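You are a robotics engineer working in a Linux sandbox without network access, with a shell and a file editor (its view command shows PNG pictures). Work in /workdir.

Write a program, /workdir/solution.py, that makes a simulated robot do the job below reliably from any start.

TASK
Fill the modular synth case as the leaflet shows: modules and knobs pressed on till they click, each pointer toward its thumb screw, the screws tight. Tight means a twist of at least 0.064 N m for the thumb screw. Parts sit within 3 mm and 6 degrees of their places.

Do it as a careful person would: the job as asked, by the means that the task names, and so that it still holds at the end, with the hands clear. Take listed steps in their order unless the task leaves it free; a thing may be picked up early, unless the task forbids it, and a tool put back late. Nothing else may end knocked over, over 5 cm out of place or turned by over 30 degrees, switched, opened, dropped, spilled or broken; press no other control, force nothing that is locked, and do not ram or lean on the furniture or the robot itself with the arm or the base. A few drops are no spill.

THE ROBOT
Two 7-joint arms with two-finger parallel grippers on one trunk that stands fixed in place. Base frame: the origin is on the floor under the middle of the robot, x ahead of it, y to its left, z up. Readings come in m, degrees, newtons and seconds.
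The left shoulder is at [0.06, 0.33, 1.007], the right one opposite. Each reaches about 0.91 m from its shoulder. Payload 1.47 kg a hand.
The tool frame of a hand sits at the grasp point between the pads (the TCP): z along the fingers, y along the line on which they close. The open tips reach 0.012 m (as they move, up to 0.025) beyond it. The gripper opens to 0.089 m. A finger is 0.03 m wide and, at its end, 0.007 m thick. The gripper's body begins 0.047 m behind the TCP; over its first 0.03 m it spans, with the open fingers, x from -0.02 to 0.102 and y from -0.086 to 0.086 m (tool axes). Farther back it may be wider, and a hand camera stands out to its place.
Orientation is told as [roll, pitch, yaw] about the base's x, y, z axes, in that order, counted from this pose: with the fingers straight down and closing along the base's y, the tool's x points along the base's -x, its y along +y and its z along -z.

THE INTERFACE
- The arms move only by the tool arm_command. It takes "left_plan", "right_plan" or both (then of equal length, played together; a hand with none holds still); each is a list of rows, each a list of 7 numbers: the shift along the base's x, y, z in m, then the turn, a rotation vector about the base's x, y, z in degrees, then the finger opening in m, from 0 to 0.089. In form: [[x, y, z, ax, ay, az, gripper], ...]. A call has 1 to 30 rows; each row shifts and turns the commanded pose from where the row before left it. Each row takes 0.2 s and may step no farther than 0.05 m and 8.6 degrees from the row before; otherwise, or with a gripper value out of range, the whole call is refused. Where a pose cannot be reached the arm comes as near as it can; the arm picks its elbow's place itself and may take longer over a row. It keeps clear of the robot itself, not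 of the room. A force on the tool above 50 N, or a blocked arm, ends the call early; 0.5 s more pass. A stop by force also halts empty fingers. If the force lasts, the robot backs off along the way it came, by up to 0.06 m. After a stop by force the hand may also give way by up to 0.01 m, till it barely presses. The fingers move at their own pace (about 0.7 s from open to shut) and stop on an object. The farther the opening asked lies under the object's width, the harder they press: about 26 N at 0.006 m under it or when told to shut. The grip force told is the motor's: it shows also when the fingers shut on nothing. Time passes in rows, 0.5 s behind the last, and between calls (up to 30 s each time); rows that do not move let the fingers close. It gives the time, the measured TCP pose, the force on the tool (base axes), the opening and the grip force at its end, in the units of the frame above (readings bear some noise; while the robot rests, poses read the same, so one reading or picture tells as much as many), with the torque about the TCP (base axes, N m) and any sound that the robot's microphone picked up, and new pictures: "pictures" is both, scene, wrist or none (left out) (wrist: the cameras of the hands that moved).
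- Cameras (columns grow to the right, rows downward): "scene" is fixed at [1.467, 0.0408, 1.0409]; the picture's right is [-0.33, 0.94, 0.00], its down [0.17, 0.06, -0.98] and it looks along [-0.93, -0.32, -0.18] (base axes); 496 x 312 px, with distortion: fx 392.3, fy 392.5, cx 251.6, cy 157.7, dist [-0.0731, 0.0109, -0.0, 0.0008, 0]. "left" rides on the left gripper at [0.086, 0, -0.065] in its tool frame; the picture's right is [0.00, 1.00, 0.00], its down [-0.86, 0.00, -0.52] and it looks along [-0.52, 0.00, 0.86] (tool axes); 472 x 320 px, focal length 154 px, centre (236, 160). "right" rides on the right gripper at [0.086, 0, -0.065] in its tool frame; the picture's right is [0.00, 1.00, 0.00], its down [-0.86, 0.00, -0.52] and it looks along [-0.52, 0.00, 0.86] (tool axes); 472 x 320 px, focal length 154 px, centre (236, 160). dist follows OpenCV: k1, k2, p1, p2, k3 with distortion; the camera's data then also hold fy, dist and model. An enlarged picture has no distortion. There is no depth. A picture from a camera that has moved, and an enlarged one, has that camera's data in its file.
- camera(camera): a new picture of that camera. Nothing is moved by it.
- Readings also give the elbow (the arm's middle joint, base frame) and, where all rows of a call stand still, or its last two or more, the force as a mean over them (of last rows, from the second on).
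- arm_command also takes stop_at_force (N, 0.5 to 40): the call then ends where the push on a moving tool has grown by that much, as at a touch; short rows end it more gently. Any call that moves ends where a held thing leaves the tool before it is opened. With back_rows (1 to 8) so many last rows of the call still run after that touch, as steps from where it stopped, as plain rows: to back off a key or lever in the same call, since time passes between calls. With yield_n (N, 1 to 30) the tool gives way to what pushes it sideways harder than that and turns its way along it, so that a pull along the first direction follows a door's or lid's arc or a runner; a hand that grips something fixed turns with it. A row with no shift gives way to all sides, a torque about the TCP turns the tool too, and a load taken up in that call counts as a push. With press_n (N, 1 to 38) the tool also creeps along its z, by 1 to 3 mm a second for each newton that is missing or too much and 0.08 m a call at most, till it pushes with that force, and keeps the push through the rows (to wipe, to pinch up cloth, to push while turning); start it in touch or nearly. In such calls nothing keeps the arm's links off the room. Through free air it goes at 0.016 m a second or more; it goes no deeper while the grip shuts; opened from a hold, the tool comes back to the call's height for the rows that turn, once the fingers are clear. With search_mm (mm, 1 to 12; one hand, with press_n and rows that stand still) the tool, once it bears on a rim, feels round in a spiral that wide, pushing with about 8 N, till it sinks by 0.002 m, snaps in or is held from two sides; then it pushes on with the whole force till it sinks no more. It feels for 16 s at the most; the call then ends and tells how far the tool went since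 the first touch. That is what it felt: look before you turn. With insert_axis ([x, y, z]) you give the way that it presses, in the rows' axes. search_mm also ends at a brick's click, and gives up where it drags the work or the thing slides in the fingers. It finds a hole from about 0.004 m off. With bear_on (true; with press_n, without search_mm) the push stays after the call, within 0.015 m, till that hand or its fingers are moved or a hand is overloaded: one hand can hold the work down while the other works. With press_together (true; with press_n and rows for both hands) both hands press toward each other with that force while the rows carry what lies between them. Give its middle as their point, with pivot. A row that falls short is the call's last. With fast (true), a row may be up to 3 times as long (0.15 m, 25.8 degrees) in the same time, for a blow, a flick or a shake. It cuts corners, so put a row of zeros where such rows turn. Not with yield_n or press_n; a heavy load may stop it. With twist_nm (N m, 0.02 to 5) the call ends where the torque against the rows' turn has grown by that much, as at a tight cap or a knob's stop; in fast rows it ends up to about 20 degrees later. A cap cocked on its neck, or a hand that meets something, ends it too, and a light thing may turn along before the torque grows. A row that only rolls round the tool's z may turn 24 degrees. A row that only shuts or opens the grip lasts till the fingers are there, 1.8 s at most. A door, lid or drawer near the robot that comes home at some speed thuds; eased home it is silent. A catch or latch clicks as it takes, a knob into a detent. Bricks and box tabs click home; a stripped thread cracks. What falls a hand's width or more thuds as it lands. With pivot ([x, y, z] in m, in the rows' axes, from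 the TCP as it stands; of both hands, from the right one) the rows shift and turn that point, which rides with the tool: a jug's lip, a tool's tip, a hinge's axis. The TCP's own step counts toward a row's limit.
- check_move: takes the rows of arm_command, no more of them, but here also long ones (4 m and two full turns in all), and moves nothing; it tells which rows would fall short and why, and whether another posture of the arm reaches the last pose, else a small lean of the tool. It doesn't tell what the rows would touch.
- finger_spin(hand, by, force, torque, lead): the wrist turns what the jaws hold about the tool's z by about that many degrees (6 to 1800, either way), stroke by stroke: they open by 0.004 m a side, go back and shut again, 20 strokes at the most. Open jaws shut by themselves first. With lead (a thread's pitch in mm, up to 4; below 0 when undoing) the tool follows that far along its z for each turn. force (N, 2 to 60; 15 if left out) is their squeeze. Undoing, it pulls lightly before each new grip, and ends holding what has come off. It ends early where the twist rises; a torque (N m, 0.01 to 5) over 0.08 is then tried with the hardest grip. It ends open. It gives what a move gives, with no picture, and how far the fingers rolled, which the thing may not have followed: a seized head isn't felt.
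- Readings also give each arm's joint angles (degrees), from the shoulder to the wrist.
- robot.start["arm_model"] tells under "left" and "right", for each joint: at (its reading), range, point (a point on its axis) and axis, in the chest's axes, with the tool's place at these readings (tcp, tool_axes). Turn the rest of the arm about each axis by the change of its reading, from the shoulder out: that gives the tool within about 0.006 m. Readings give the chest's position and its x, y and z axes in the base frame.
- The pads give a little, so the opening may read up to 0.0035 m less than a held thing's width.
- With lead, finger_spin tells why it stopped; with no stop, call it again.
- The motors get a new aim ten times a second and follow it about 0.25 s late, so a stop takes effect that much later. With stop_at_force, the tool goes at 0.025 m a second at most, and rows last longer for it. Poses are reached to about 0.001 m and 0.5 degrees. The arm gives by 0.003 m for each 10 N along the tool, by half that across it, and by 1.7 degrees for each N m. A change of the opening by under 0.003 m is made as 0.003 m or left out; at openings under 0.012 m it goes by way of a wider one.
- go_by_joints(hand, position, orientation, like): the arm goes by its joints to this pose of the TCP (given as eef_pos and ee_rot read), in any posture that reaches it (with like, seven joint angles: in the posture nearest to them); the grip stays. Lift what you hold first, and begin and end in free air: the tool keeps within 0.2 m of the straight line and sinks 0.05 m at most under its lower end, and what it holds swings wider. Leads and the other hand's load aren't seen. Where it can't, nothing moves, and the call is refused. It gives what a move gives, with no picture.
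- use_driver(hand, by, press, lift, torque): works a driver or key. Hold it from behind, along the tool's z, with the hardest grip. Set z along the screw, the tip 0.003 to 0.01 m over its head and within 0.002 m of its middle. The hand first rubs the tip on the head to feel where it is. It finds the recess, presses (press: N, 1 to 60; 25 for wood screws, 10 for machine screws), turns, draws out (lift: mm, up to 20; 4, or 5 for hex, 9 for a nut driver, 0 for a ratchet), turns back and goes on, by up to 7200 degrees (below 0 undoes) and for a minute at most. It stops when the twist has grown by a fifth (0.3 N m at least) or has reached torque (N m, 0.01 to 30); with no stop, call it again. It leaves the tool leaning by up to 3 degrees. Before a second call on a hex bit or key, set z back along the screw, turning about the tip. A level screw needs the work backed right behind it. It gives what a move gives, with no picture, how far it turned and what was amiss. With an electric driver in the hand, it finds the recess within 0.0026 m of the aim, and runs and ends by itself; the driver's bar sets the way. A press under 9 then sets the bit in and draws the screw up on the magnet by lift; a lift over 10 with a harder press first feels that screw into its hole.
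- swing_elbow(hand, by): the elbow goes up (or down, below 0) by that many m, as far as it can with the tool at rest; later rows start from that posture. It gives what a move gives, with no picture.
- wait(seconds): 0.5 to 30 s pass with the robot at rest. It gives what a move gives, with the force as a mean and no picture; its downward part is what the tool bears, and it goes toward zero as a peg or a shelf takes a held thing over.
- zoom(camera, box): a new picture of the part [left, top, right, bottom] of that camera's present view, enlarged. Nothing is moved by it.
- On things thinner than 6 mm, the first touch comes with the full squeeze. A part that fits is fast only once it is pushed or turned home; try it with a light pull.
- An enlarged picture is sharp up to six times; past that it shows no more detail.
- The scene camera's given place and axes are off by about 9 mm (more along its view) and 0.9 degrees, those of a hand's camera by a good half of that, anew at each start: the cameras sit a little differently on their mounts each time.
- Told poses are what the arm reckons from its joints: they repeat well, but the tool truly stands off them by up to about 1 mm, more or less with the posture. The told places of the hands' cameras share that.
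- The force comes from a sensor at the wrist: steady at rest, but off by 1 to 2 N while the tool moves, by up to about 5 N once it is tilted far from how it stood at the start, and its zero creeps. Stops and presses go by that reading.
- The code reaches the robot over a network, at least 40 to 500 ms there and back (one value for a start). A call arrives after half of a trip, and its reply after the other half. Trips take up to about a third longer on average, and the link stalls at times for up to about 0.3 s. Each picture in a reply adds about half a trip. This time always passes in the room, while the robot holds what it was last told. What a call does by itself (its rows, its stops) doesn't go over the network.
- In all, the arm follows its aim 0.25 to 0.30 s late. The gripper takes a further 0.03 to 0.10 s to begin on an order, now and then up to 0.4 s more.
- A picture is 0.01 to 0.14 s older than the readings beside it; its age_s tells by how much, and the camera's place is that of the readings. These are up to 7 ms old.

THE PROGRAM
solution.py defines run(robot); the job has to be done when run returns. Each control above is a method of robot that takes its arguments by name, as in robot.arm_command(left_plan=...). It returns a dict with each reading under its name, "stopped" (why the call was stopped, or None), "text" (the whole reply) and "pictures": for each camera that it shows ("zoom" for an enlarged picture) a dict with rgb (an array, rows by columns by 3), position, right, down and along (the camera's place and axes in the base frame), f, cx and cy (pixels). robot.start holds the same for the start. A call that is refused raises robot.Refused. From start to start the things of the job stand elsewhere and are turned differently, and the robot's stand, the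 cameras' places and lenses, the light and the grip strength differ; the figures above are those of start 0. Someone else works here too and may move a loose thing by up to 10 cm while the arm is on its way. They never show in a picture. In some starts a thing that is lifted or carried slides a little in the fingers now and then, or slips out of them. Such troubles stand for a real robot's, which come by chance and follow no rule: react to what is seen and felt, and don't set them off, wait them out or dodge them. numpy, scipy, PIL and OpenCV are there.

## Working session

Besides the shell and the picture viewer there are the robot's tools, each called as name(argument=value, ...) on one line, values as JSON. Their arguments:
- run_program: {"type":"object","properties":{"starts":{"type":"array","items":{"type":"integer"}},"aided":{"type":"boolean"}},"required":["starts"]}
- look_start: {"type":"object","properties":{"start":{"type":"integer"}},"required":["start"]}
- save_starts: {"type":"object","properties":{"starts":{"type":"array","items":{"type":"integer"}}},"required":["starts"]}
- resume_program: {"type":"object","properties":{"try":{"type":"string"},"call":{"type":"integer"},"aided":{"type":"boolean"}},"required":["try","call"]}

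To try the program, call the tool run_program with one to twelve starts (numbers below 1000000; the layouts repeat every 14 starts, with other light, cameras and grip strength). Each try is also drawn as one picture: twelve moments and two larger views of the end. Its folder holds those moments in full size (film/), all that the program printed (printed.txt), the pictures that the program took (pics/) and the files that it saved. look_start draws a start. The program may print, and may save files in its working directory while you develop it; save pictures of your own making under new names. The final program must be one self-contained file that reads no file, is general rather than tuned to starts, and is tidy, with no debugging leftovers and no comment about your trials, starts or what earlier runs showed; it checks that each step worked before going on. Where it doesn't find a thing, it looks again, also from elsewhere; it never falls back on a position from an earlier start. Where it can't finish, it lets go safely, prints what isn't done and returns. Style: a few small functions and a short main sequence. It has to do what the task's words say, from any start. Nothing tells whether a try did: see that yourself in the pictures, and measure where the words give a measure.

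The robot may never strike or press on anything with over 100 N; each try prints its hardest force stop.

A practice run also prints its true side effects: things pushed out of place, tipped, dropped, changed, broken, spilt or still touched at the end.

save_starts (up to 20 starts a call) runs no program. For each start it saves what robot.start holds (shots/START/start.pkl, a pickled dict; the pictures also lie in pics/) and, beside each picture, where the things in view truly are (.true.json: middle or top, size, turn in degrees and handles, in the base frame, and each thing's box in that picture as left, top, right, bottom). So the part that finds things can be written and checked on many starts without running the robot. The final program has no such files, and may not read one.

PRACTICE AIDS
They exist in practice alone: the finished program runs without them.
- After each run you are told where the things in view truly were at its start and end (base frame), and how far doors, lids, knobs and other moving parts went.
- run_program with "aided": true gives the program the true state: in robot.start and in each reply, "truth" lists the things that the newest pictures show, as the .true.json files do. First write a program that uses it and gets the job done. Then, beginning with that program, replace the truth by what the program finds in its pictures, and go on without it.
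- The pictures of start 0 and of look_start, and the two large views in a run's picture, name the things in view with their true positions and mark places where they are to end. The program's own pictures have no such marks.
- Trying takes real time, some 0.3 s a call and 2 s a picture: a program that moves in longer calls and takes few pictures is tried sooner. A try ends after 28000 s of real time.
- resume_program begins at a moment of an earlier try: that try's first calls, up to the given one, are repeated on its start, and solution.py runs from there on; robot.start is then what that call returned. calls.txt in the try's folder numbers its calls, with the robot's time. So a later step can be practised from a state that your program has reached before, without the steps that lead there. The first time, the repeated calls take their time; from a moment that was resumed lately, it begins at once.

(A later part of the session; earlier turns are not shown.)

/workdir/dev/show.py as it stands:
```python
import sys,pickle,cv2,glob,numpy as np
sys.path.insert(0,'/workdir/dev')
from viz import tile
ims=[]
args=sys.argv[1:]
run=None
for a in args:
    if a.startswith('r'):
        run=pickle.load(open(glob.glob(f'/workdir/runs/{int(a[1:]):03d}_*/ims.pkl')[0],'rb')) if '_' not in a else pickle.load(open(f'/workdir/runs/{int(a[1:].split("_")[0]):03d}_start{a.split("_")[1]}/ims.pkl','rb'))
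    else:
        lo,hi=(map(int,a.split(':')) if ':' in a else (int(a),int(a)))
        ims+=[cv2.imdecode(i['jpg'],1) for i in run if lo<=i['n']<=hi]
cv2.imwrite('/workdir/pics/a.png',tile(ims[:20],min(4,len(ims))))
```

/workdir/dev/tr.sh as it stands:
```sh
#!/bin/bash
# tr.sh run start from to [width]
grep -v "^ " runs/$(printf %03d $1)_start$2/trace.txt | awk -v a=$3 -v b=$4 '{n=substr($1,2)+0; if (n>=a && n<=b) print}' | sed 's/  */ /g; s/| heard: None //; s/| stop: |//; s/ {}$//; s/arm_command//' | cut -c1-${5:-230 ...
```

```bash
cd /workdir && grep -E "plan noise|tow|fit [0-9]+ noise|TROUBLE|DROP" runs/040_start401/trace.txt | cut -c1-170 | sed 's/  */ /g' | sed -n '21,75p'; echo; grep -hE "plan " runs/033_start205/trace.txt runs/034_start303/trace.txt | cut -c1-150 | head -20
```

```text
[80 t168] DROP oscillator 13 15 [ 782.7 -267.5 854.7]
[80 t168] !! TROUBLE dropped
[128 t269] fit 110 noise 0.84 [ 918.8 -250.8 747.5] d [ 1.3 -0.8 -0.8 -0. -0. 1.2]
[128 t269] plan noise none
[128 t269] tow noise q [ 6. 48. -1. 80. 2. 23. -2.]
[143 t306] fit 111 noise 0.94 [ 888.7 -197.4 748.1] d [-10.6 19.6 0.5 -0. 0. 1.3]
[143 t306] plan noise none
[143 t306] tow noise q [ 9. 63. -4. 41. 4. 61. -1.]
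[156 t333] fit 112 noise 0.91 [ 889.7 -256.9 748.5] d [ 1.1 -20.5 0.4 0. -0. -0.6]
[156 t333] plan noise none
[156 t333] tow noise q [ 8. 57. -2. 52. 3. 56. -1.]
[169 t359] fit 113 noise 0.96 [ 891.5 -318.4 748.4] d [ 1.8 -22.5 -0.1 -0. -0. -1.2]
[169 t359] plan noise none
[169 t359] tow noise q [ 3. 55. -2. 55. 2. 55. -1.]
[182 t384] fit 114 noise 0.96 [ 891.3 -383.6 748.2] d [ -0.2 -26.2 -0.2 -0. -0. -1. ]
[182 t384] plan noise w12 c0.23 t35@4 > t50@-0 case [ 722.7 -267.9 800.2] True 0.3s
[194 t406] fit 115 noise 0.71 [ 892.3 -383.6 748.3] d [ 1. -0. 0.1 0. -0. 1. ]
[201 t419] DROP noise 9 25 [ 814.7 -341. 881.8]
[201 t419] !! TROUBLE dropped
[216 t441] fit 117 noise 0.59 [ 831.4 -300.5 789.4] d [ 9.2 16.9 -34.7 -93.6 -107.2 -107.4]
[220 t449] fit 118 noise 0.48 [ 837.9 -296.7 787.8] d [ 15.7 20.7 -36.2 -4.7 57.4 101.1]
[220 t449] fit 119 noise 0.46 [ 745. -287.1 802.1] d [ -77.3 30.3 -22. -100.4 26.5 78.2]
[242 t487] fit 120 noise 0.75 [ 915.9 -270.9 748.6] d [ 93.6 46.5 -75.5 -90.2 125.7 -80.7]
[242 t487] fit 121 noise 0.33 [ 952.7 -329.8 748.4] d [130.5 -12.4 -75.6 -85.1 131.8 -82.1]
[242 t487] fit 122 noise 0.27 [ 952.4 -296.8 748.4] d [130.2 20.6 -75.7 -87.4 129.1 -81.5]
[242 t487] fit 123 noise 0.28 [ 953.1 -369. 748.4] d [130.8 -51.7 -75.7 -86.4 130.4 -81.8]
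[242 t487] fit 124 noise 0.36 [ 972.7 -450.9 748.4] d [ 150.5 -133.5 -75.7 -105.3 -66.8 3. ]
[242 t487] fit 125 noise 0.33 [ 955.6 -405.7 748.4] d [133.3 -88.3 -75.7 -79.8 137.7 -83.4]
[242 t487] fit 126 noise 0.38 [ 888.1 -265.1 750.1] d [ 65.8 52.3 -74. 103.7 91.1 103.6]
[242 t487] fit 127 noise 0.33 [ 946.2 -438.3 748.3] d [ 123.9 -120.9 -75.7 2.7 55.4 87.5]
[242 t487] fit 128 noise 0.39 [ 532.4 -371.8 766. ] d [-289.8 -54.4 -58.1 114.3 5.7 61.6]
[242 t487] fit 129 noise 0.34 [ 652.5 -290. 788. ] d [-169.7 27.4 -36. -86.9 129.8 -81.7]
[242 t487] fit 130 noise 0.41 [ 834.7 -281.5 788. ] d [ 12.4 35.9 -36.1 -88. 128.4 -81.3]
[242 t487] fit 131 noise 0.32 [ 745.6 -235.3 787.9] d [ -76.6 82.1 -36.1 -33. -129. 50.1]
[242 t487] fit 132 noise 0.31 [ 718.9 -235.4 788.1] d [-103.4 82. -36. 35.4 35. 8.5]
[242 t487] fit 133 noise 0.38 [ 785.6 -245.2 789.6] d [ -36.7 72.2 -34.4 10.3 -112.8 -57.5]
[242 t487] fit 134 noise 0.32 [ 835.5 -305.3 788. ] d [ 13.2 12.1 -36. -4.2 57.3 100.2]
[242 t487] fit 135 noise 0.32 [ 649.3 -246.7 788.2] d [-172.9 70.6 -35.8 -86. 130.7 -81.9]
[242 t487] fit 136 noise 0.26 [ 695.4 -232.6 788.1] d [-126.8 84.8 -36. -13.9 -136. 58.3]
[246 t514] fit 137 noise 0.87 [ 915.8 -270.4 748.7] d [ 0.8 2.1 0.3 -0. 0. -1. ]
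[246 t514] plan noise none
[246 t514] tow noise q [11. 47. -9. 81. 13. 23. -8.]
[260 t541] fit 138 noise 0.97 [ 892.4 -317.5 748.4] d [ -8.4 -21.1 -0.3 -0. -0. 0.6]
[260 t541] plan noise none
[260 t541] tow noise q [ 6. 60. -8. 48. 8. 58. -3.]
[271 t564] fit 139 noise 0.93 [ 893.7 -371.8 748.6] d [ 1.3 -15.3 0.2 0. 0. -0.8]
[271 t564] plan noise none
[271 t564] tow noise q [ 2. 58. -8. 51. 7. 57. -3.]
[282 t587] fit 140 noise 0.95 [ 895.2 -303.7 748.6] d [ 1.5 29.1 0. 0. -0. 1. ]
[282 t587] plan noise none
[282 t587] tow noise q [ 3. 58. -7. 51. 7. 57. -3.]
[293 t610] fit 141 noise 0.94 [ 895.1 -359.8 748.4] d [ -0.1 -17.1 -0.2 -0. 0. -0.9]
[293 t610] plan noise none
[293 t610] tow noise q [ 2. 57. -6. 52. 6. 56. -2.]
[304 t632] fit 142 noise 0.85 [ 896.7 -292.3 748.6] d [ 1.6 28.5 0.2 0. -0. 1.2]

[68 t143] plan oscillator w12 c0.67 t5@0 > t5@-0 case [ 782.5 -267.8  797.8] True 18.0s
[105 t214] plan noise none
[120 t248] plan noise w12 c0.23 t35@6 > t50@-90 table [ 613.8 -126.4  791.7] False 4.1s
[140 t285] plan noise none
[153 t311] plan noise none
[166 t338] plan noise none
[179 t363] plan noise w12 c0.32 t50@3 > t35@-0 case [ 726.2 -268.1  800.6] True 0.1s
[228 t458] plan filter w12 c0.75 t0@-91 > t0@-166 case [ 687.5 -267.6  796.7] True 11.3s
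[270 t539] plan screw 1 w16 c1.00 t0@68 > t0@0 table [ 577.2 -149.3  756.8] False 75.1s
[301 t624] plan screw 1 w16 c0.35 t10@-150 > t75@-75 block [ 556.3 -356.3  769.3] True 4.1s
[342 t692] plan screw 2 w16 c0.35 t10@7 > t75@-90 block [ 524.6 -355.5  769.3] True 6.6s
[383 t765] plan screw 3 w16 c1.00 t0@66 > t0@0 table [ 571.8 -147.8  756.8] False 68.9s
[417 t853] plan screw 3 w16 c0.35 t10@-60 > t75@-90 block [ 489.4 -355.9  769.3] True 2.4s
[484 t966] plan screw 1 w16 c0.67 t0@-6 > t0@-40 oscillator [ 762.7 -334.7  795.4] True 1.1s
[529 t1181] plan screw 2 w16 c0.67 t0@-5 > t0@-101 noise [ 711.1 -335.2  795.5] True 0.9s
[568 t1384] plan screw 3 w16 c0.67 t0@-4 > t0@-32 filter [ 666.7 -334.9  795.6] True 1.8s
[611 t1588] plan blue knob w20 c0.75 t0@-47 > t0@-179 oscillator [ 761.1 -296.5  798.4] True 1.0s
[659 t1668] plan red knob w20 c0.75 t0@5 > t0@3 filter [ 664.3 -297.2  798.4] True 0.8s
[68 t118] plan oscillator w12 c0.67 t5@0 > t5@-0 case [ 782.4 -266.4  798.4] True 12.3s
[106 t178] plan noise none
```

```bash
cd /workdir && for s in 405 413; do echo == $s; grep -E "plan noise|tow|fit [0-9]+ noise|TROUBLE|DROP" runs/040_start$s/trace.txt | cut -c1-170 | sed 's/  */ /g' | awk '{n=substr($1,2)+0; if (n>=185 && n<=360) print}' | grep -vE "noise 0\.[1-5]"; done; diff <(cat src_v7/*.py) <(cat src/*.py)
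```

```text
== 405
[188 t323] fit 115 noise 0.62 [ 932.4 -322.8 748.3] d [ 87.5 4.2 -62.6 6.1 57.1 -27.2]
[196 t355] fit 132 noise 0.72 [ 930.9 -322.5 748.6] d [-4.2 -0. 0.3 -0. 0. 6.5]
[196 t355] plan noise none
[196 t355] tow noise q [ -5. 54. 4. 66. -2. 29. -62.]
[210 t378] fit 133 noise 0.74 [ 929.6 -263.6 748.4] d [-1.3 19.9 -0.2 0. -0. 1. ]
[210 t378] plan noise none
[210 t378] tow noise q [10. 51. -9. 75. 14. 25. -8.]
[223 t401] fit 134 noise 0.74 [ 914.7 -206.5 748. ] d [-4.8 19.4 -0.4 -0. -0. 1. ]
[223 t401] plan noise none
[223 t401] tow noise q [13. 49. -8. 78. 13. 24. -7.]
[236 t422] fit 135 noise 0.73 [ 916.9 -275.6 748.4] d [ 2.3 -30.1 0.4 -0. 0. -1. ]
[236 t422] plan noise none
[236 t422] tow noise q [11. 47. -7. 80. 11. 22. -7.]
[249 t446] fit 136 noise 0.83 [ 918.2 -217.3 748.1] d [ 1.3 19.3 -0.4 0. 0. 0.7]
[249 t446] plan noise none
[249 t446] tow noise q [11. 48. -6. 80. 10. 22. -6.]
[262 t467] fit 137 noise 0.80 [ 919.4 -287.4 748.6] d [ 1.1 -31.1 0.5 -0. 0. -1. ]
[262 t467] plan noise none
[262 t467] tow noise q [ 9. 48. -5. 80. 8. 23. -5.]
[271 t485] !! TROUBLE the noise was taken anew too often
[282 t499] fit 139 noise 0.83 [ 919.5 -229. 748.2] d [ 0.1 19.4 -0.3 0. -0. 1.1]
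[282 t499] plan noise none
[282 t499] tow noise q [ 9. 48. -5. 79. 7. 23. -4.]
[295 t522] fit 140 noise 0.75 [ 921.9 -297.9 748.5] d [ 2.5 -29.9 0.3 -0. 0. -1.1]
[295 t522] plan noise none
[295 t522] tow noise q [ 7. 48. -4. 79. 6. 23. -4.]
[310 t546] fit 141 noise 0.82 [ 922.1 -239.2 748.1] d [ 0.2 19.7 -0.4 0. -0. 0.9]
[310 t546] plan noise none
[310 t546] tow noise q [ 8. 48. -4. 79. 6. 23. -3.]
[323 t569] fit 142 noise 0.85 [ 922.4 -307.4 748.6] d [ 0.2 -29.2 0.5 -0. 0. -0.8]
[323 t569] plan noise none
[323 t569] tow noise q [ 5. 48. -2. 79. 4. 23. -3.]
[338 t594] fit 143 noise 0.78 [ 922.5 -247.3 748. ] d [ 0.1 21. -0.6 0. -0. 0.8]
[338 t594] plan noise none
[338 t594] tow noise q [ 6. 49. -2. 78. 4. 24. -2.]
[349 t614] fit 144 noise 0.72 [ 911.6 -294.5 748.5] d [ -3.8 -21.1 0.5 -0. 0. -0.5]
[349 t614] plan noise none
[349 t614] tow noise q [ 5. 47. -2. 81. 2. 22. -2.]
[358 t630] !! TROUBLE the noise was taken anew too often
== 413
[186 t365] fit 131 noise 0.86 [ 927.6 -352. 748.7] d [-2.2 0.4 0.2 -0. 0. -1.9]
[186 t365] plan noise none
[186 t365] tow noise q [ 2. 50. -5. 76. 8. 24. -5.]
[199 t390] fit 132 noise 0.92 [ 911.8 -284. 749. ] d [-5.8 30.3 0.3 0. 0. 1.1]
[199 t390] plan noise none
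[199 t390] tow noise q [ 5. 47. -5. 81. 8. 22. -5.]
[213 t415] fit 133 noise 0.96 [ 877.1 -314.6 749. ] d [-13.5 -9.4 -0. -0. -0. -2. ]
[213 t415] plan noise none
[213 t415] tow noise q [ 4. 56. -5. 53. 4. 56. -1.]
[224 t435] fit 134 noise 1.00 [ 877.3 -250.8 749. ] d [ 0.3 27.8 -0. 0. 0. 1.2]
[224 t435] plan noise none
[224 t435] tow noise q [ 6. 52. -4. 60. 4. 53. -2.]
[236 t457] fit 135 noise 0.96 [ 877. -307.8 749.2] d [ -0.3 -18. 0.2 -0. -0. -0.8]
[236 t457] plan noise none
[236 t457] tow noise q [ 5. 52. -3. 61. 3. 52. -1.]
[247 t476] fit 136 noise 0.96 [ 877.1 -257.9 749. ] d [ 0.1 22.9 -0.2 0. 0. 0.6]
[247 t476] plan noise none
[247 t476] tow noise q [ 5. 52. -3. 61. 3. 52. -1.]
[255 t493] !! TROUBLE the noise was taken anew too often
[265 t506] fit 138 noise 0.89 [ 877.6 -315. 749.1] d [ 0.5 -18. 0.2 -0. -0. -1. ]
[265 t506] plan noise none
[265 t506] tow noise q [ 3. 51. -2. 62. 2. 52. -1.]
[276 t526] fit 139 noise 0.98 [ 877.8 -246. 748.9] d [ 0.1 29.9 -0.2 0. 0. 1.3]
[276 t526] plan noise none
[276 t526] tow noise q [ 5. 52. -2. 60. 2. 53. -1.]
[288 t547] fit 140 noise 0.92 [ 878. -305.1 749.1] d [ 0.3 -20.1 0.2 -0. -0. -0.9]
[288 t547] plan noise none
[288 t547] tow noise q [ 4. 52. -1. 61. 1. 52. -0.]
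[299 t568] fit 141 noise 0.99 [ 879.3 -235.7 749. ] d [ 1.2 30.5 -0.1 0. 0. 0.9]
[299 t568] plan noise none
[299 t568] tow noise q [ 5. 53. -1. 60. 1. 53. -0.]
[311 t590] fit 142 noise 0.94 [ 878.9 -294.5 749. ] d [ -0.4 -19.8 0. -0. -0. -1.1]
[311 t590] plan noise none
[311 t590] tow noise q [ 4. 52. -0. 60. -0. 52. 0.]
[322 t611] fit 143 noise 0.96 [ 878.7 -230.1 749.1] d [-0.2 25.4 0.1 0. 0. 0.9]
[322 t611] plan noise none
[322 t611] tow noise q [ 6. 53. -0. 59. -0. 53. 0.]
[331 t629] !! TROUBLE the noise was taken anew too often
[341 t642] fit 145 noise 0.95 [ 878.1 -288.6 749. ] d [ -0.6 -19.6 -0. -0. -0. -0.7]
[341 t642] plan noise none
[341 t642] tow noise q [ 4. 53. 1. 59. -0. 53. -0.]
[352 t662] fit 146 noise 0.97 [ 877.4 -225.3 748.9] d [-0.7 27.3 -0.1 0. 0. 0.9]
[352 t662] plan noise none
[352 t662] tow noise q [ 5. 52. 0. 60. -0. 52. 0.]
233c233,234
<     return [resting(SHAPES[name], turn(Y, a)) for a in tilts.get(name, [0])]
---
>     pitches = (name in BAYS) * ([-166 if name == 'noise' else -171] + teetering * [52, -52])
>     return [resting(SHAPES[name], T) for T in (*(turn(Y, a) for a in tilts.get(name, [0])), *(turn(X, a) for a in pitches))]
691c692,693
<         return [(1, handle, 13, 10, 12), (1, handle @ turn(Z, 90), 6, 10, 26), (1, shift(0, 12, 16) @ turn(X, 90), 17, 20, 32)]
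---
>         sides = [(.5, shift(0, y, 12) @ turn(Z, 90), 13, 12, round(2 * SHAPES[name].halves[0, 0])) for y in (-28, 28)]
>         return [(1, handle, 13, 10, 12), (1, handle @ turn(Z, 90), 6, 10, 26), (1, shift(0, 12, 16) @ turn(X, 90), 17, 20, 32), *sides]
703c705
<     for slant in range(-140, 141, 5) if name in BAYS else range(-180, 1 if half_x == 1 else 180, 10):
---
>     for slant in range(-180, 1 if half_x == 1 else 180, 5 if name in BAYS else 10):
755c757,758
<     return [('table', spot @ turn(Z, yaw) @ rest) for rest in rests(name, True) for yaw in range(0, 360, 30)]
---
>     ways = rests(name) if name in BAYS and arm.places[name][2, 2] > -.5 else rests(name, True)
>     return [('table', spot @ turn(Z, yaw) @ way) for way in ways for yaw in range(0, 360, 30)]
778c781
<     """The pose of the shut hand with its lowest edge on the top of a thing, and the posture for it."""
---
>     """The pose of the shut hand with its lowest edge on the top of a thing, as near the middle as it reaches, and the posture for it."""
780c783,784
<     spot = np.r_[body.mean(0)[:2] + 10 * (name in BAYS) * arm.places[name][:2, 1], body[:, 2].max()]
---
>     middle = body.mean(0) + 10 * (name in BAYS) * arm.places[name][:3, 1]
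>     corner = body[norm((body - arm.linkage.shoulder)[:, :2], axis=1).argmin()]
782,790c786,795
<     tools = np.array([lean(heading(spot - arm.linkage.shoulder), tilt, roll) for tilt, roll in slants])
<     for tool in tools:
<         tips = put(tool, hand_shape(0).corners)
<         tool[:3, 3] = spot - tips[tips[:, 2] < tips[:, 2].min() + .5].mean(0)
<     room, q = arm.rate(tools, 0, arm.things(name))
<     if room.max() < 2:
<         raise Trouble(f'the {name} is out of reach')
<     best = np.argmax((room > 2) * np.minimum(q[:, 3], 45))
<     return tools[best], q[best]
---
>     tools = np.array([lean(heading(middle - arm.linkage.shoulder), tilt, roll) for tilt, roll in slants])
>     for spot in np.linspace(middle, corner, 4 if name in BAYS else 1):
>         for tool in tools:
>             tips = hand_shape(0).corners @ tool[:3, :3].T
>             tool[:3, 3] = np.r_[spot[:2], body[:, 2].max()] - tips[tips[:, 2] < tips[:, 2].min() + .5].mean(0)
>         room, q = arm.rate(tools, 0, arm.things(name))
>         if room.max() > 2:
>             best = np.argmax((room > 2) * np.minimum(q[:, 3], 45))
>             return tools[best], q[best]
>     raise Trouble(f'the {name} is out of reach')
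```

```bash
cd /workdir && python dev/show.py r40_401 110:115 138:141 >/dev/null; ls runs/040_start401/ runs/040_start401/film | head -30; grep -E "plan .* none|tow " runs/03[34]_start*/trace.txt | grep tow | awk -F: '{print $1}' | uniq -c; grep -E "plan noise|tow|fit [0-9]+ noise" runs/033_start205/trace.txt | awk '{n=substr($1,2)+0; if (n>=60 && n<=200) print}' | cut -c1-150 | sed 's/  */ /g'
```

```text
runs/040_start401/:
calls.txt
film
film.png
ims.pkl
pics
printed.txt
solution.py
surveys.pkl
trace.txt

runs/040_start401/film:
00_0s.png
01_36s.png
02_103s.png
03_158s.png
04_228s.png
05_333s.png
06_462s.png
07_635s.png
08_874s.png
09_1024s.png
10_1198s.png
11_1365s.png
      2 runs/033_start200/trace.txt
      1 runs/033_start201/trace.txt
      4 runs/033_start205/trace.txt
      4 runs/034_start303/trace.txt
[105 t214] fit 105 noise 0.92 [ 919. -251.6 747.2] d [ 1.4 -1.6 -1.3 0. -0. 1.2]
[105 t214] plan noise none
[105 t214] tow noise q [ -0. 48. 7. 79. -11. 23. 7.]
[120 t248] fit 106 noise 0.76 [ 888.5 -199.7 747.9] d [-11. 18.1 0.7 178.3 18.6 -15.7]
[120 t248] plan noise w12 c0.23 t35@6 > t50@-90 table [ 613.8 -126.4 791.7] False 4.1s
[126 t262] fit 107 noise 0.80 [ 888.6 -199.7 747.8] d [ 0.2 0.1 -0.1 0. 0. -0. ]
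[140 t285] fit 109 noise 0.91 [ 888.6 -199.3 747.7] d [ -0. 0.4 -0.1 178.2 20. -15.7]
[140 t285] plan noise none
[140 t285] tow noise q [ 8. 59. 2. 48. -2. 58. 1.]
[153 t311] fit 110 noise 0.96 [ 889.4 -259.6 747.8] d [ 0.8 -21.4 0.1 0. -0. -0.9]
[153 t311] plan noise none
[153 t311] tow noise q [ 5. 57. 3. 52. -3. 56. 1.]
[166 t338] fit 111 noise 0.97 [ 890.7 -321.7 747.8] d [ 1.3 -23.1 0.1 -0. 0. -1. ]
[166 t338] plan noise none
[166 t338] tow noise q [ 0. 56. 3. 54. -3. 55. 1.]
[179 t363] fit 112 noise 0.96 [ 893.5 -389.8 748.1] d [ 2.8 -29.1 0.3 -0. 0. -1.3]
[179 t363] plan noise w12 c0.32 t50@3 > t35@-0 case [ 726.2 -268.1 800.6] True 0.1s
[186 t376] fit 113 noise 0.92 [ 893.9 -389.3 747.8] d [ 0.4 0.5 -0.3 -0. -0. 0.1]
[198 t401] fit 114 noise held 0.84 [ 735.6 -288.8 827.6] d [ 2.3 -0.1 -1.4 -0.1 -3.8 -0.2]
```

View /workdir/pics/a.png

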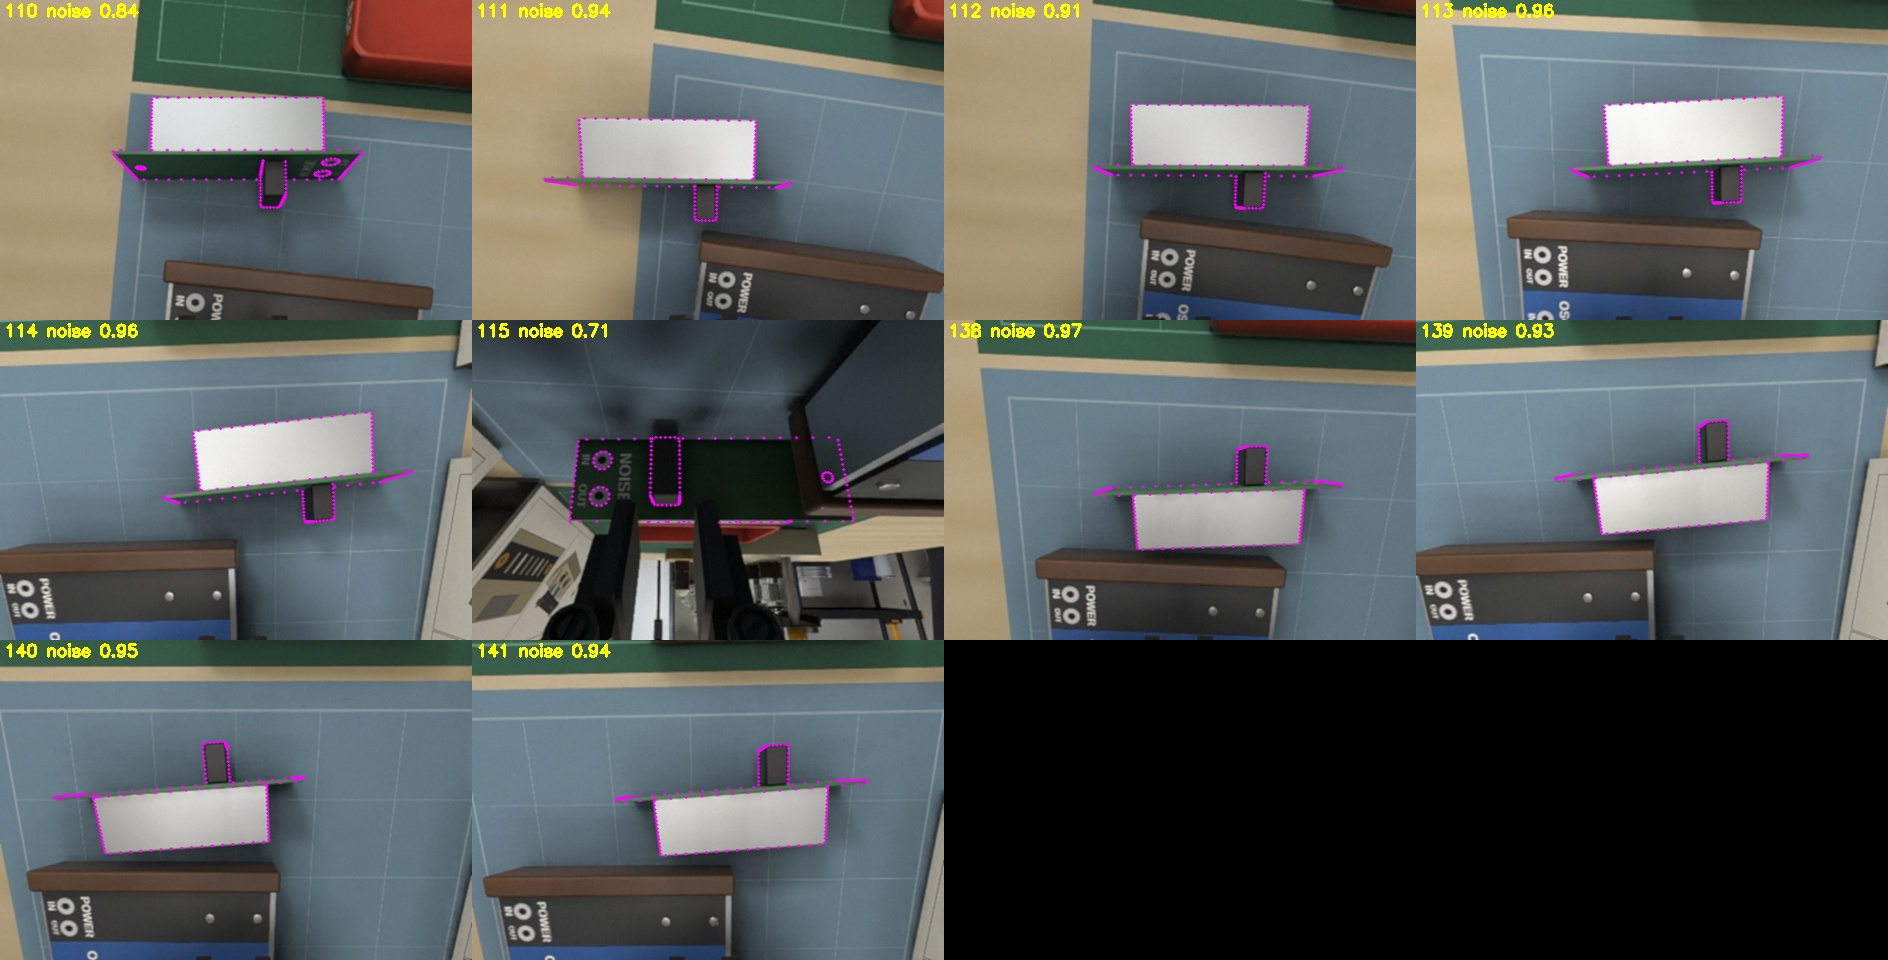

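```bash
cd /workdir && cat dev/t2.py; cat dev/t32.py; cat dev/sub.py; dev/tr.sh 40 408 215 300 200 | head -70
```

```text
from surv import *
# assembly fit versus single fits, in the views of the case
def state(i,s):
    arm=Arm(FakeRobot(0));arm.places=dict(i['places']);arm.tool=i['tool'];arm.held=i['held'];arm.grasp=i['grasp'];arm.white=i['white'];arm.opening=i['opening']
    arm.grid=level_grid(arm.linkage.shoulder+(620,170,0),(330,440),2.5);arm.grid[...,2]=arm.places['table'][2,3]
    for n,(b,S) in SEATS.items():
        if n in arm.places and n!=arm.held and near(arm.places[n],arm.places[b]@S,6,8 if n not in SCREWS else 400): arm.bases[n]=b
    return arm
if __name__=='__main__':
  for run,s in [(19,4),(19,9),(19,10),(19,12),(19,13),(17,2),(17,7)]:
    I=ims(run,s)
    for i in I.values():
        arm=state(i,s)
        if i['name']=='case' and not i['held'] and len([b for b in BAYS if b in arm.bases])==3:
            v=view_of(i);T,share=best_fit(arm,'case',[i['T']],[v]);arm.note('case',T)
            out=[]
            for m in BAYS:
                arm.places[m]=T@SEATS[m][1]
                M,sh=best_fit(arm,m,[T@SEATS[m][1]],[v],(1,1,.01,.01,.01,1))
                out.append((gap(SEATS[m][1],inv(T)@M)[[0,1,5]].round(1).tolist(),round(sh,2)))
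            print(run,s,i['n'],round(share,2),gap(i['T'],T).round(1),out)
from t2 import *
I=ims(37,300);a=I[max(I)];arm=state(a,0);arm.held=None
arm.bench = ConvexHull(np.vstack([put(arm.places[name], SHAPES[name].corners) for name in LOOSE])[:, :2]).equations
T0=arm.places['noise']
for dx in (0,5,10,15):
  arm.places['noise']=shift(dx)@T0
  try: tool,way=plan_tow(arm,'noise');print(dx,put(inv(arm.places['noise'])@tool,(-14,0,23)).round(),np.degrees(np.arccos(-tool[2,2])).round(),way.round())
  except Trouble as e: print(dx,e)
def sub(f,a,b,n=1):
    f='/workdir/src/'+f if '/' not in f else f
    s=open(f).read(); assert s.count(a)>=1,(f,a); open(f,'w').write(s.replace(a,b) if n==0 else s.replace(a,b,n))
def put_def(f,name,text):
    """replace a top-level def or method"""
    import re
    f='/workdir/src/'+f; s=open(f).read()
    m=re.search(r'^( *)def '+name+r'\(',s,re.M); assert m,(f,name)
    ind=m.group(1); e=re.search(r'\n+(?=^'+ind+r'[^\s]|^[^\s]|\Z)',s[m.end():],re.M)
    open(f,'w').write(s[:m.start()]+text.strip('\n')+s[m.end()+e.start():])
[216 t391] locate noise q [29. 56. -2. 62. 2. 64. -4.]
[220 t396] fit 121 noise 0.91 [678.5 14.7 748.7] d [ 0.4 0.3 0.1 -0.4 0.1 0. ]
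[220 t396] plan noise w12 c0.32 t50@30 > t35@14 case [ 863.7 -134.8 801.3] True 0.5s
[226 t406] fit 122 noise 0.88 [678.9 14.6 748.6] d [ 0.4 -0. -0.1 0. -0. 0. ]
[233 t416] SWING [27. 43. -5. 96. 32. -3. 27.] [23. 42. -4. 98. 8. -4. 48.] dev 2.0 room 20.0 leaf 128.0
[233 t417] * go_by_joints {} | stop: F [0.7, -0.2, -1.0] T [0.0, 0.09, 0.06] p [0.7579, -0.0885, 0.8498] w 0.0128 q [23.5, 42.1, -3.6, 98.4, 9.7, -4.5, 45.9]
[240 t427] fit 123 noise held 0.43 [ 876.3 -152.4 808.5] d [ 0.3 0.3 -2.7 -1.8 0.3 0.3]
[240 t427] !! TROUBLE the noise does not sit well in the fingers
[240 t427] recover q [ 30. 67. -33. 53. 45. 34. 160.]
[251 t447] *  {} | stop: F [1.8, -0.7, 6.9] T [0.25, -0.15, -0.09] p [0.6586, -0.0224, 0.7906] w 0.012 q [32.4, 45.0, -10.7, 114.5, -17.0, -31.9, 17.1]
[251 t447] !! TROUBLE the hand did not get to its place
[251 t447] recover q [ 32. 45. -11. 114. -17. -32. 17.]
[252 t448] *  {} | stop: F [1.8, -0.8, 7.0] T [0.23, -0.11, -0.06] p [0.6586, -0.0224, 0.7906] w 0.012 q [32.3, 45.0, -10.7, 114.5, -17.1, -31.9, 17.1]
[254 t450] *  {} | stop: F [-1.6, -1.0, 6.6] T [0.04, -0.05, 0.04] p [0.6576, -0.0218, 0.7911] w 0.012 q [31.8, 44.5, -10.2, 114.6, -17.7, -30.9, 17.0]
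[255 t452] *  {} | stop: F [-2.2, -2.2, 14.6] T [0.13, -0.26, 0.03] p [0.6581, -0.0215, 0.7903] w 0.012 q [32.4, 44.9, -10.5, 114.5, -16.8, -31.5, 16.8]
[255 t452] !! TROUBLE the hand did not get to its place
[255 t452] recover q [ 32. 45. -10. 114. -17. -32. 17.]
[256 t453] *  {} | stop: F [-1.9, -2.1, 14.3] T [0.15, -0.27, 0.05] p [0.6583, -0.0213, 0.7902] w 0.012 q [32.3, 44.9, -10.5, 114.4, -16.8, -31.5, 16.8]
[258 t456] *  {} | stop: F [-1.4, -1.1, 5.8] T [0.01, 0.02, 0.08] p [0.6563, -0.0205, 0.791] w 0.012 q [32.0, 44.0, -9.9, 114.7, -17.3, -29.7, 16.9]
[259 t458] *  {} | stop: F [-3.0, -1.5, 14.2] T [0.14, -0.15, 0.15] p [0.6578, -0.0204, 0.7903] w 0.012 q [32.0, 44.8, -10.0, 114.4, -17.0, -31.3, 16.6]
[259 t458] !! TROUBLE the hand did not get to its place
[259 t458] recover q [ 32. 45. -10. 114. -17. -31. 17.]
[260 t459] *  {} | stop: F [-2.7, -1.6, 14.0] T [0.17, -0.19, 0.17] p [0.658, -0.0203, 0.7903] w 0.012 q [32.0, 44.9, -10.0, 114.4, -17.0, -31.4, 16.6]
[263 t463] *  {} | stop: F [-2.8, -3.0, 12.2] T [0.06, -0.12, 0.06] p [0.6579, -0.022, 0.7904] w 0.012 q [31.3, 44.8, -9.6, 114.5, -17.5, -31.4, 16.4]
[263 t463] !! TROUBLE the hand did not get to its place
[263 t463] recover q [ 31. 45. -10. 114. -18. -31. 16.]
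[264 t464] *  {} | stop: F [-2.4, -2.6, 12.1] T [0.06, -0.15, 0.06] p [0.6581, -0.0218, 0.7904] w 0.012 q [31.2, 44.8, -9.5, 114.4, -17.5, -31.4, 16.4]
[266 t466] *  {} | stop: F [-1.1, -1.5, 6.0] T [0.02, 0.02, 0.09] p [0.6565, -0.0215, 0.7906] w 0.012 q [30.8, 44.1, -9.0, 114.7, -18.0, -30.3, 16.5]
[267 t468] *  {} | stop: F [-4.3, -2.3, 13.9] T [0.12, -0.11, 0.11] p [0.6575, -0.021, 0.7903] w 0.012 q [31.6, 44.8, -9.6, 114.6, -16.7, -31.4, 16.2]
[267 t468] !! TROUBLE the hand did not get to its place
[267 t468] recover q [ 32. 45. -10. 115. -17. -31. 16.]
[268 t469] *  {} | stop: F [-3.5, -2.1, 13.6] T [0.14, -0.14, 0.14] p [0.6578, -0.0208, 0.7903] w 0.012 q [31.6, 44.8, -9.6, 114.5, -16.7, -31.5, 16.1]
[270 t471] *  {} | stop: F [-1.7, -1.2, 6.1] T [0.03, -0.02, 0.07] p [0.6564, -0.0215, 0.7908] w 0.012 q [31.5, 44.1, -9.3, 114.9, -16.8, -30.2, 16.1]
[271 t473] *  {} | stop: F [-3.0, -2.5, 13.6] T [0.13, -0.08, 0.08] p [0.6582, -0.0208, 0.7904] w 0.012 q [31.3, 44.6, -9.2, 114.4, -16.9, -30.8, 16.0]
[271 t473] !! TROUBLE the hand did not get to its place
[272 t474] *  {'stop_at_force': 3} | stop: stopped in row 2 : touch F [0.8, 0.2, 0.6] T [0.01, -0.01, 0.09] p [0.6574, -0.0213, 0.7907] w 0.012 q [30.6, 44.1, -8.7, 114.6, -17.5, -29.9, 16.0]
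[272 t474] let_go q [ 31. 44. -9. 115. -18. -30. 16.]
[273 t475] *  {'yield_n': 2} | stop: F [0.7, 0.0, 2.4] T [0.03, -0.02, 0.06] p [0.6559, -0.0219, 0.791] w 0.012 q [30.7, 43.7, -8.7, 114.9, -17.6, -29.4, 16.0]
```

```bash
cd /workdir && python dev/show.py r40_408 119:123 >/dev/null; dev/tr.sh 40 408 130 216 160 | grep -vE "noise 0\.[1-4]" | head -50; sed -n '228,252p' runs/040_start408/calls.txt | cut -c1-200; tail -3 runs/040_start408/printed.txt | cut -c1-300
```

```text
[130 t236] fit 109 noise 0.88 [ 740.2 -262.9 748.8] d [-2.2 -0.6 -0.6 0. -0. 1.8]
[130 t236] plan noise w32 c0.59 t5@-90 > t5@-60 table [467.9 -42.8 757.6] False 53.6s
[135 t257] fit 110 noise 0.79 [ 739.8 -262.8 748.7] d [-0.4 0.1 -0.1 -0. -0. 0.4]
[142 t270] DROP noise 20 21 [468.8 -42.9 783.1]
[142 t270] !! TROUBLE dropped
[142 t270] recover q [ 37. 22. -1. 121. -8. 37. 13.]
[146 t276] *  {} | stop: F [-11.2, 2.0, 1.3] T [0.11, 0.44, 0.31] p [0.5729, -0.0842, 0.8186] w 0.032 q [29.9, 30.0, -3.2, 101.4, -4.2, 50.4, 9.3]
[147 t278] *  {} | stop: F [-8.6, 1.1, 1.8] T [0.05, 0.37, 0.05] p [0.6741, -0.1671, 0.823] w 0.0328 q [21.4, 41.4, -6.6, 82.0, -1.1, 57.2, 8.6]
[148 t280] *  {} | stop: F [-14.1, -0.4, 7.1] T [0.12, 0.16, 0.24] p [0.7284, -0.2529, 0.7866] w 0.032 q [13.2, 53.3, -8.1, 67.8, 1.5, 59.9, 7.5]
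[149 t281] *  {'stop_at_force': 3} | stop: stopped in row 2 : touch F [0.3, -0.1, -0.4] T [0.01, 0.06, 0.0] p [0.7286, -0.2533, 0.7863] w 0.032 q [13.2, 53.2, -
[149 t281] let_go q [13. 53. -8. 68. 2. 60. 8.]
[150 t283] *  {'yield_n': 2} | stop: F [0.7, 0.3, -0.4] T [-0.04, 0.1, 0.01] p [0.7284, -0.2529, 0.7862] w 0.032 q [13.2, 53.2, -8.1, 67.9, 1.5, 59.8, 7.5]
[152 t285] locate case q [13. 51. -8. 67. 1. 62. 7.]
[156 t290] fit 111 case 0.33 [ 801.6 -122.1 751.1] d [ 26.1 -0.5 0.3 0. -0. 103.2]
[160 t297] fit 112 case 0.34 [ 776.1 -121.8 750.8] d [ 0.6 -0.2 -0.1 0. -0. -0.3]
[160 t297] survey q [ 6. 36. 10. 84. -7. 46. -59.]
[180 t318] fit 113 case 0.51 [ 879.7 -151.1 751.3] d [ 104.2 -29.5 0.4 -0. 0. -165.9]
[180 t318] fit 114 case 0.76 [ 880.6 -150.8 751.1] d [105.2 -29.2 0.2 -0. -0. 14. ]
[184 t329] fit 115 case 0.96 [ 880.3 -151.3 751.1] d [ 2.8 -1.5 0.2 0. 0. 0. ]
[184 t329] plug_in noise q [12. 55. 2. 51. -2. 59. 1.]
[184 t329] locate noise q [12. 55. 2. 51. -2. 59. 1.]
[190 t338] fit 118 noise 0.85 [ 733.6 -266.4 750. ] d [ -7. -2.3 -27.4 -0.9 -2.8 0.3]
[190 t338] plan noise w12 c0.44 t3@-20 > t0@-152 table [666.2 -16.4 759.3] False 12.0s
[194 t356] SWING [ 0. 45. 8. 71. -11. 60. -63.] [ 6. 45. -1. 71. -4. 60. -67.] dev 2.0 room 42.0 leaf 42.0
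[194 t357] * go_by_joints {} | stop: F [0.2, 0.1, 0.2] T [-0.02, 0.05, 0.02] p [0.7388, -0.2832, 0.8554] w 0.0413 q [4.4, 45.1, 1.2, 71.0, -5.9, 59.8, -65.8]
[196 t359] SWING [ 0. 51. 6. 64. -6. 63. -84.] [ 4. 51. -0. 63. -1. 63. -86.] dev 0.0 room 39.0 leaf 39.0
[196 t360] * go_by_joints {} | stop: F [0.3, -0.2, 0.1] T [0.02, 0.04, 0.02] p [0.7515, -0.2922, 0.8396] w 0.0413 q [1.2, 50.7, 3.9, 63.6, -4.9, 62.9, -84.4]
[201 t366] fit 119 noise 0.68 [ 732.9 -266.6 749.9] d [-0.7 -0.3 -0.1 -0. -0. -0. ]
[210 t381] fit 120 noise held 0.93 [678.5 14.4 772.3] d [ 0.3 0.2 -2.1 1. -1.3 -0.1]
[212 t384] set_down q [29. 55. -3. 60. 2. 67. -4.]
[213 t387] *  {'stop_at_force': 3} | stop: stopped in row 12 : touch F [0.7, -0.4, -0.1] T [0.0, 0.06, 0.01] p [0.6657, -0.0161, 0.7619] w 0.012 q [28.8, 58.5, 
[213 t387] let_go q [29. 58. -2. 62. 2. 61. -4.]
[214 t389] *  {'yield_n': 2} | stop: F [0.4, -0.2, 0.1] T [0.0, 0.05, 0.02] p [0.6657, -0.0161, 0.7619] w 0.012 q [28.8, 58.5, -2.5, 61.7, 2.5, 61.3, -4.1]
[216 t391] locate noise q [29. 56. -2. 62. 2. 64. -4.]
228 409.9 s arm_command
229 411.3 s arm_command
230 412.1 s arm_command
231 414.0 s arm_command
232 415.8 s arm_command
233 417.1 s go_by_joints
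234 418.8 s arm_command
235 420.4 s arm_command
236 422.2 s arm_command
237 423.9 s arm_command
238 425.5 s arm_command
239 427.2 s arm_command
240 427.3 s zoom
241 428.6 s arm_command
242 430.1 s arm_command
243 431.1 s arm_command
244 432.7 s arm_command
245 434.3 s arm_command
246 436.0 s arm_command
247 438.2 s arm_command
248 440.4 s arm_command
249 442.7 s arm_command
250 444.9 s arm_command
251 447.2 s arm_command
252 448.2 s arm_command
Stopped, as the hand did not get to its place. Not done: noise, filter, screw 1, screw 2, screw 3, blue knob, red knob
{'oscillator': [-0.0, -0.3, 0.2]}
troubles: ['[84] DROP osc', '[84] dropped', '[142] DROP noi', '[142] dropped', '[240] the noise does not sit well in the fingers', '[251] the hand did not get to its place', '[255] the hand did not get to its place', '[259] the hand did not get to its place', '[263] the hand did not get to its place
```

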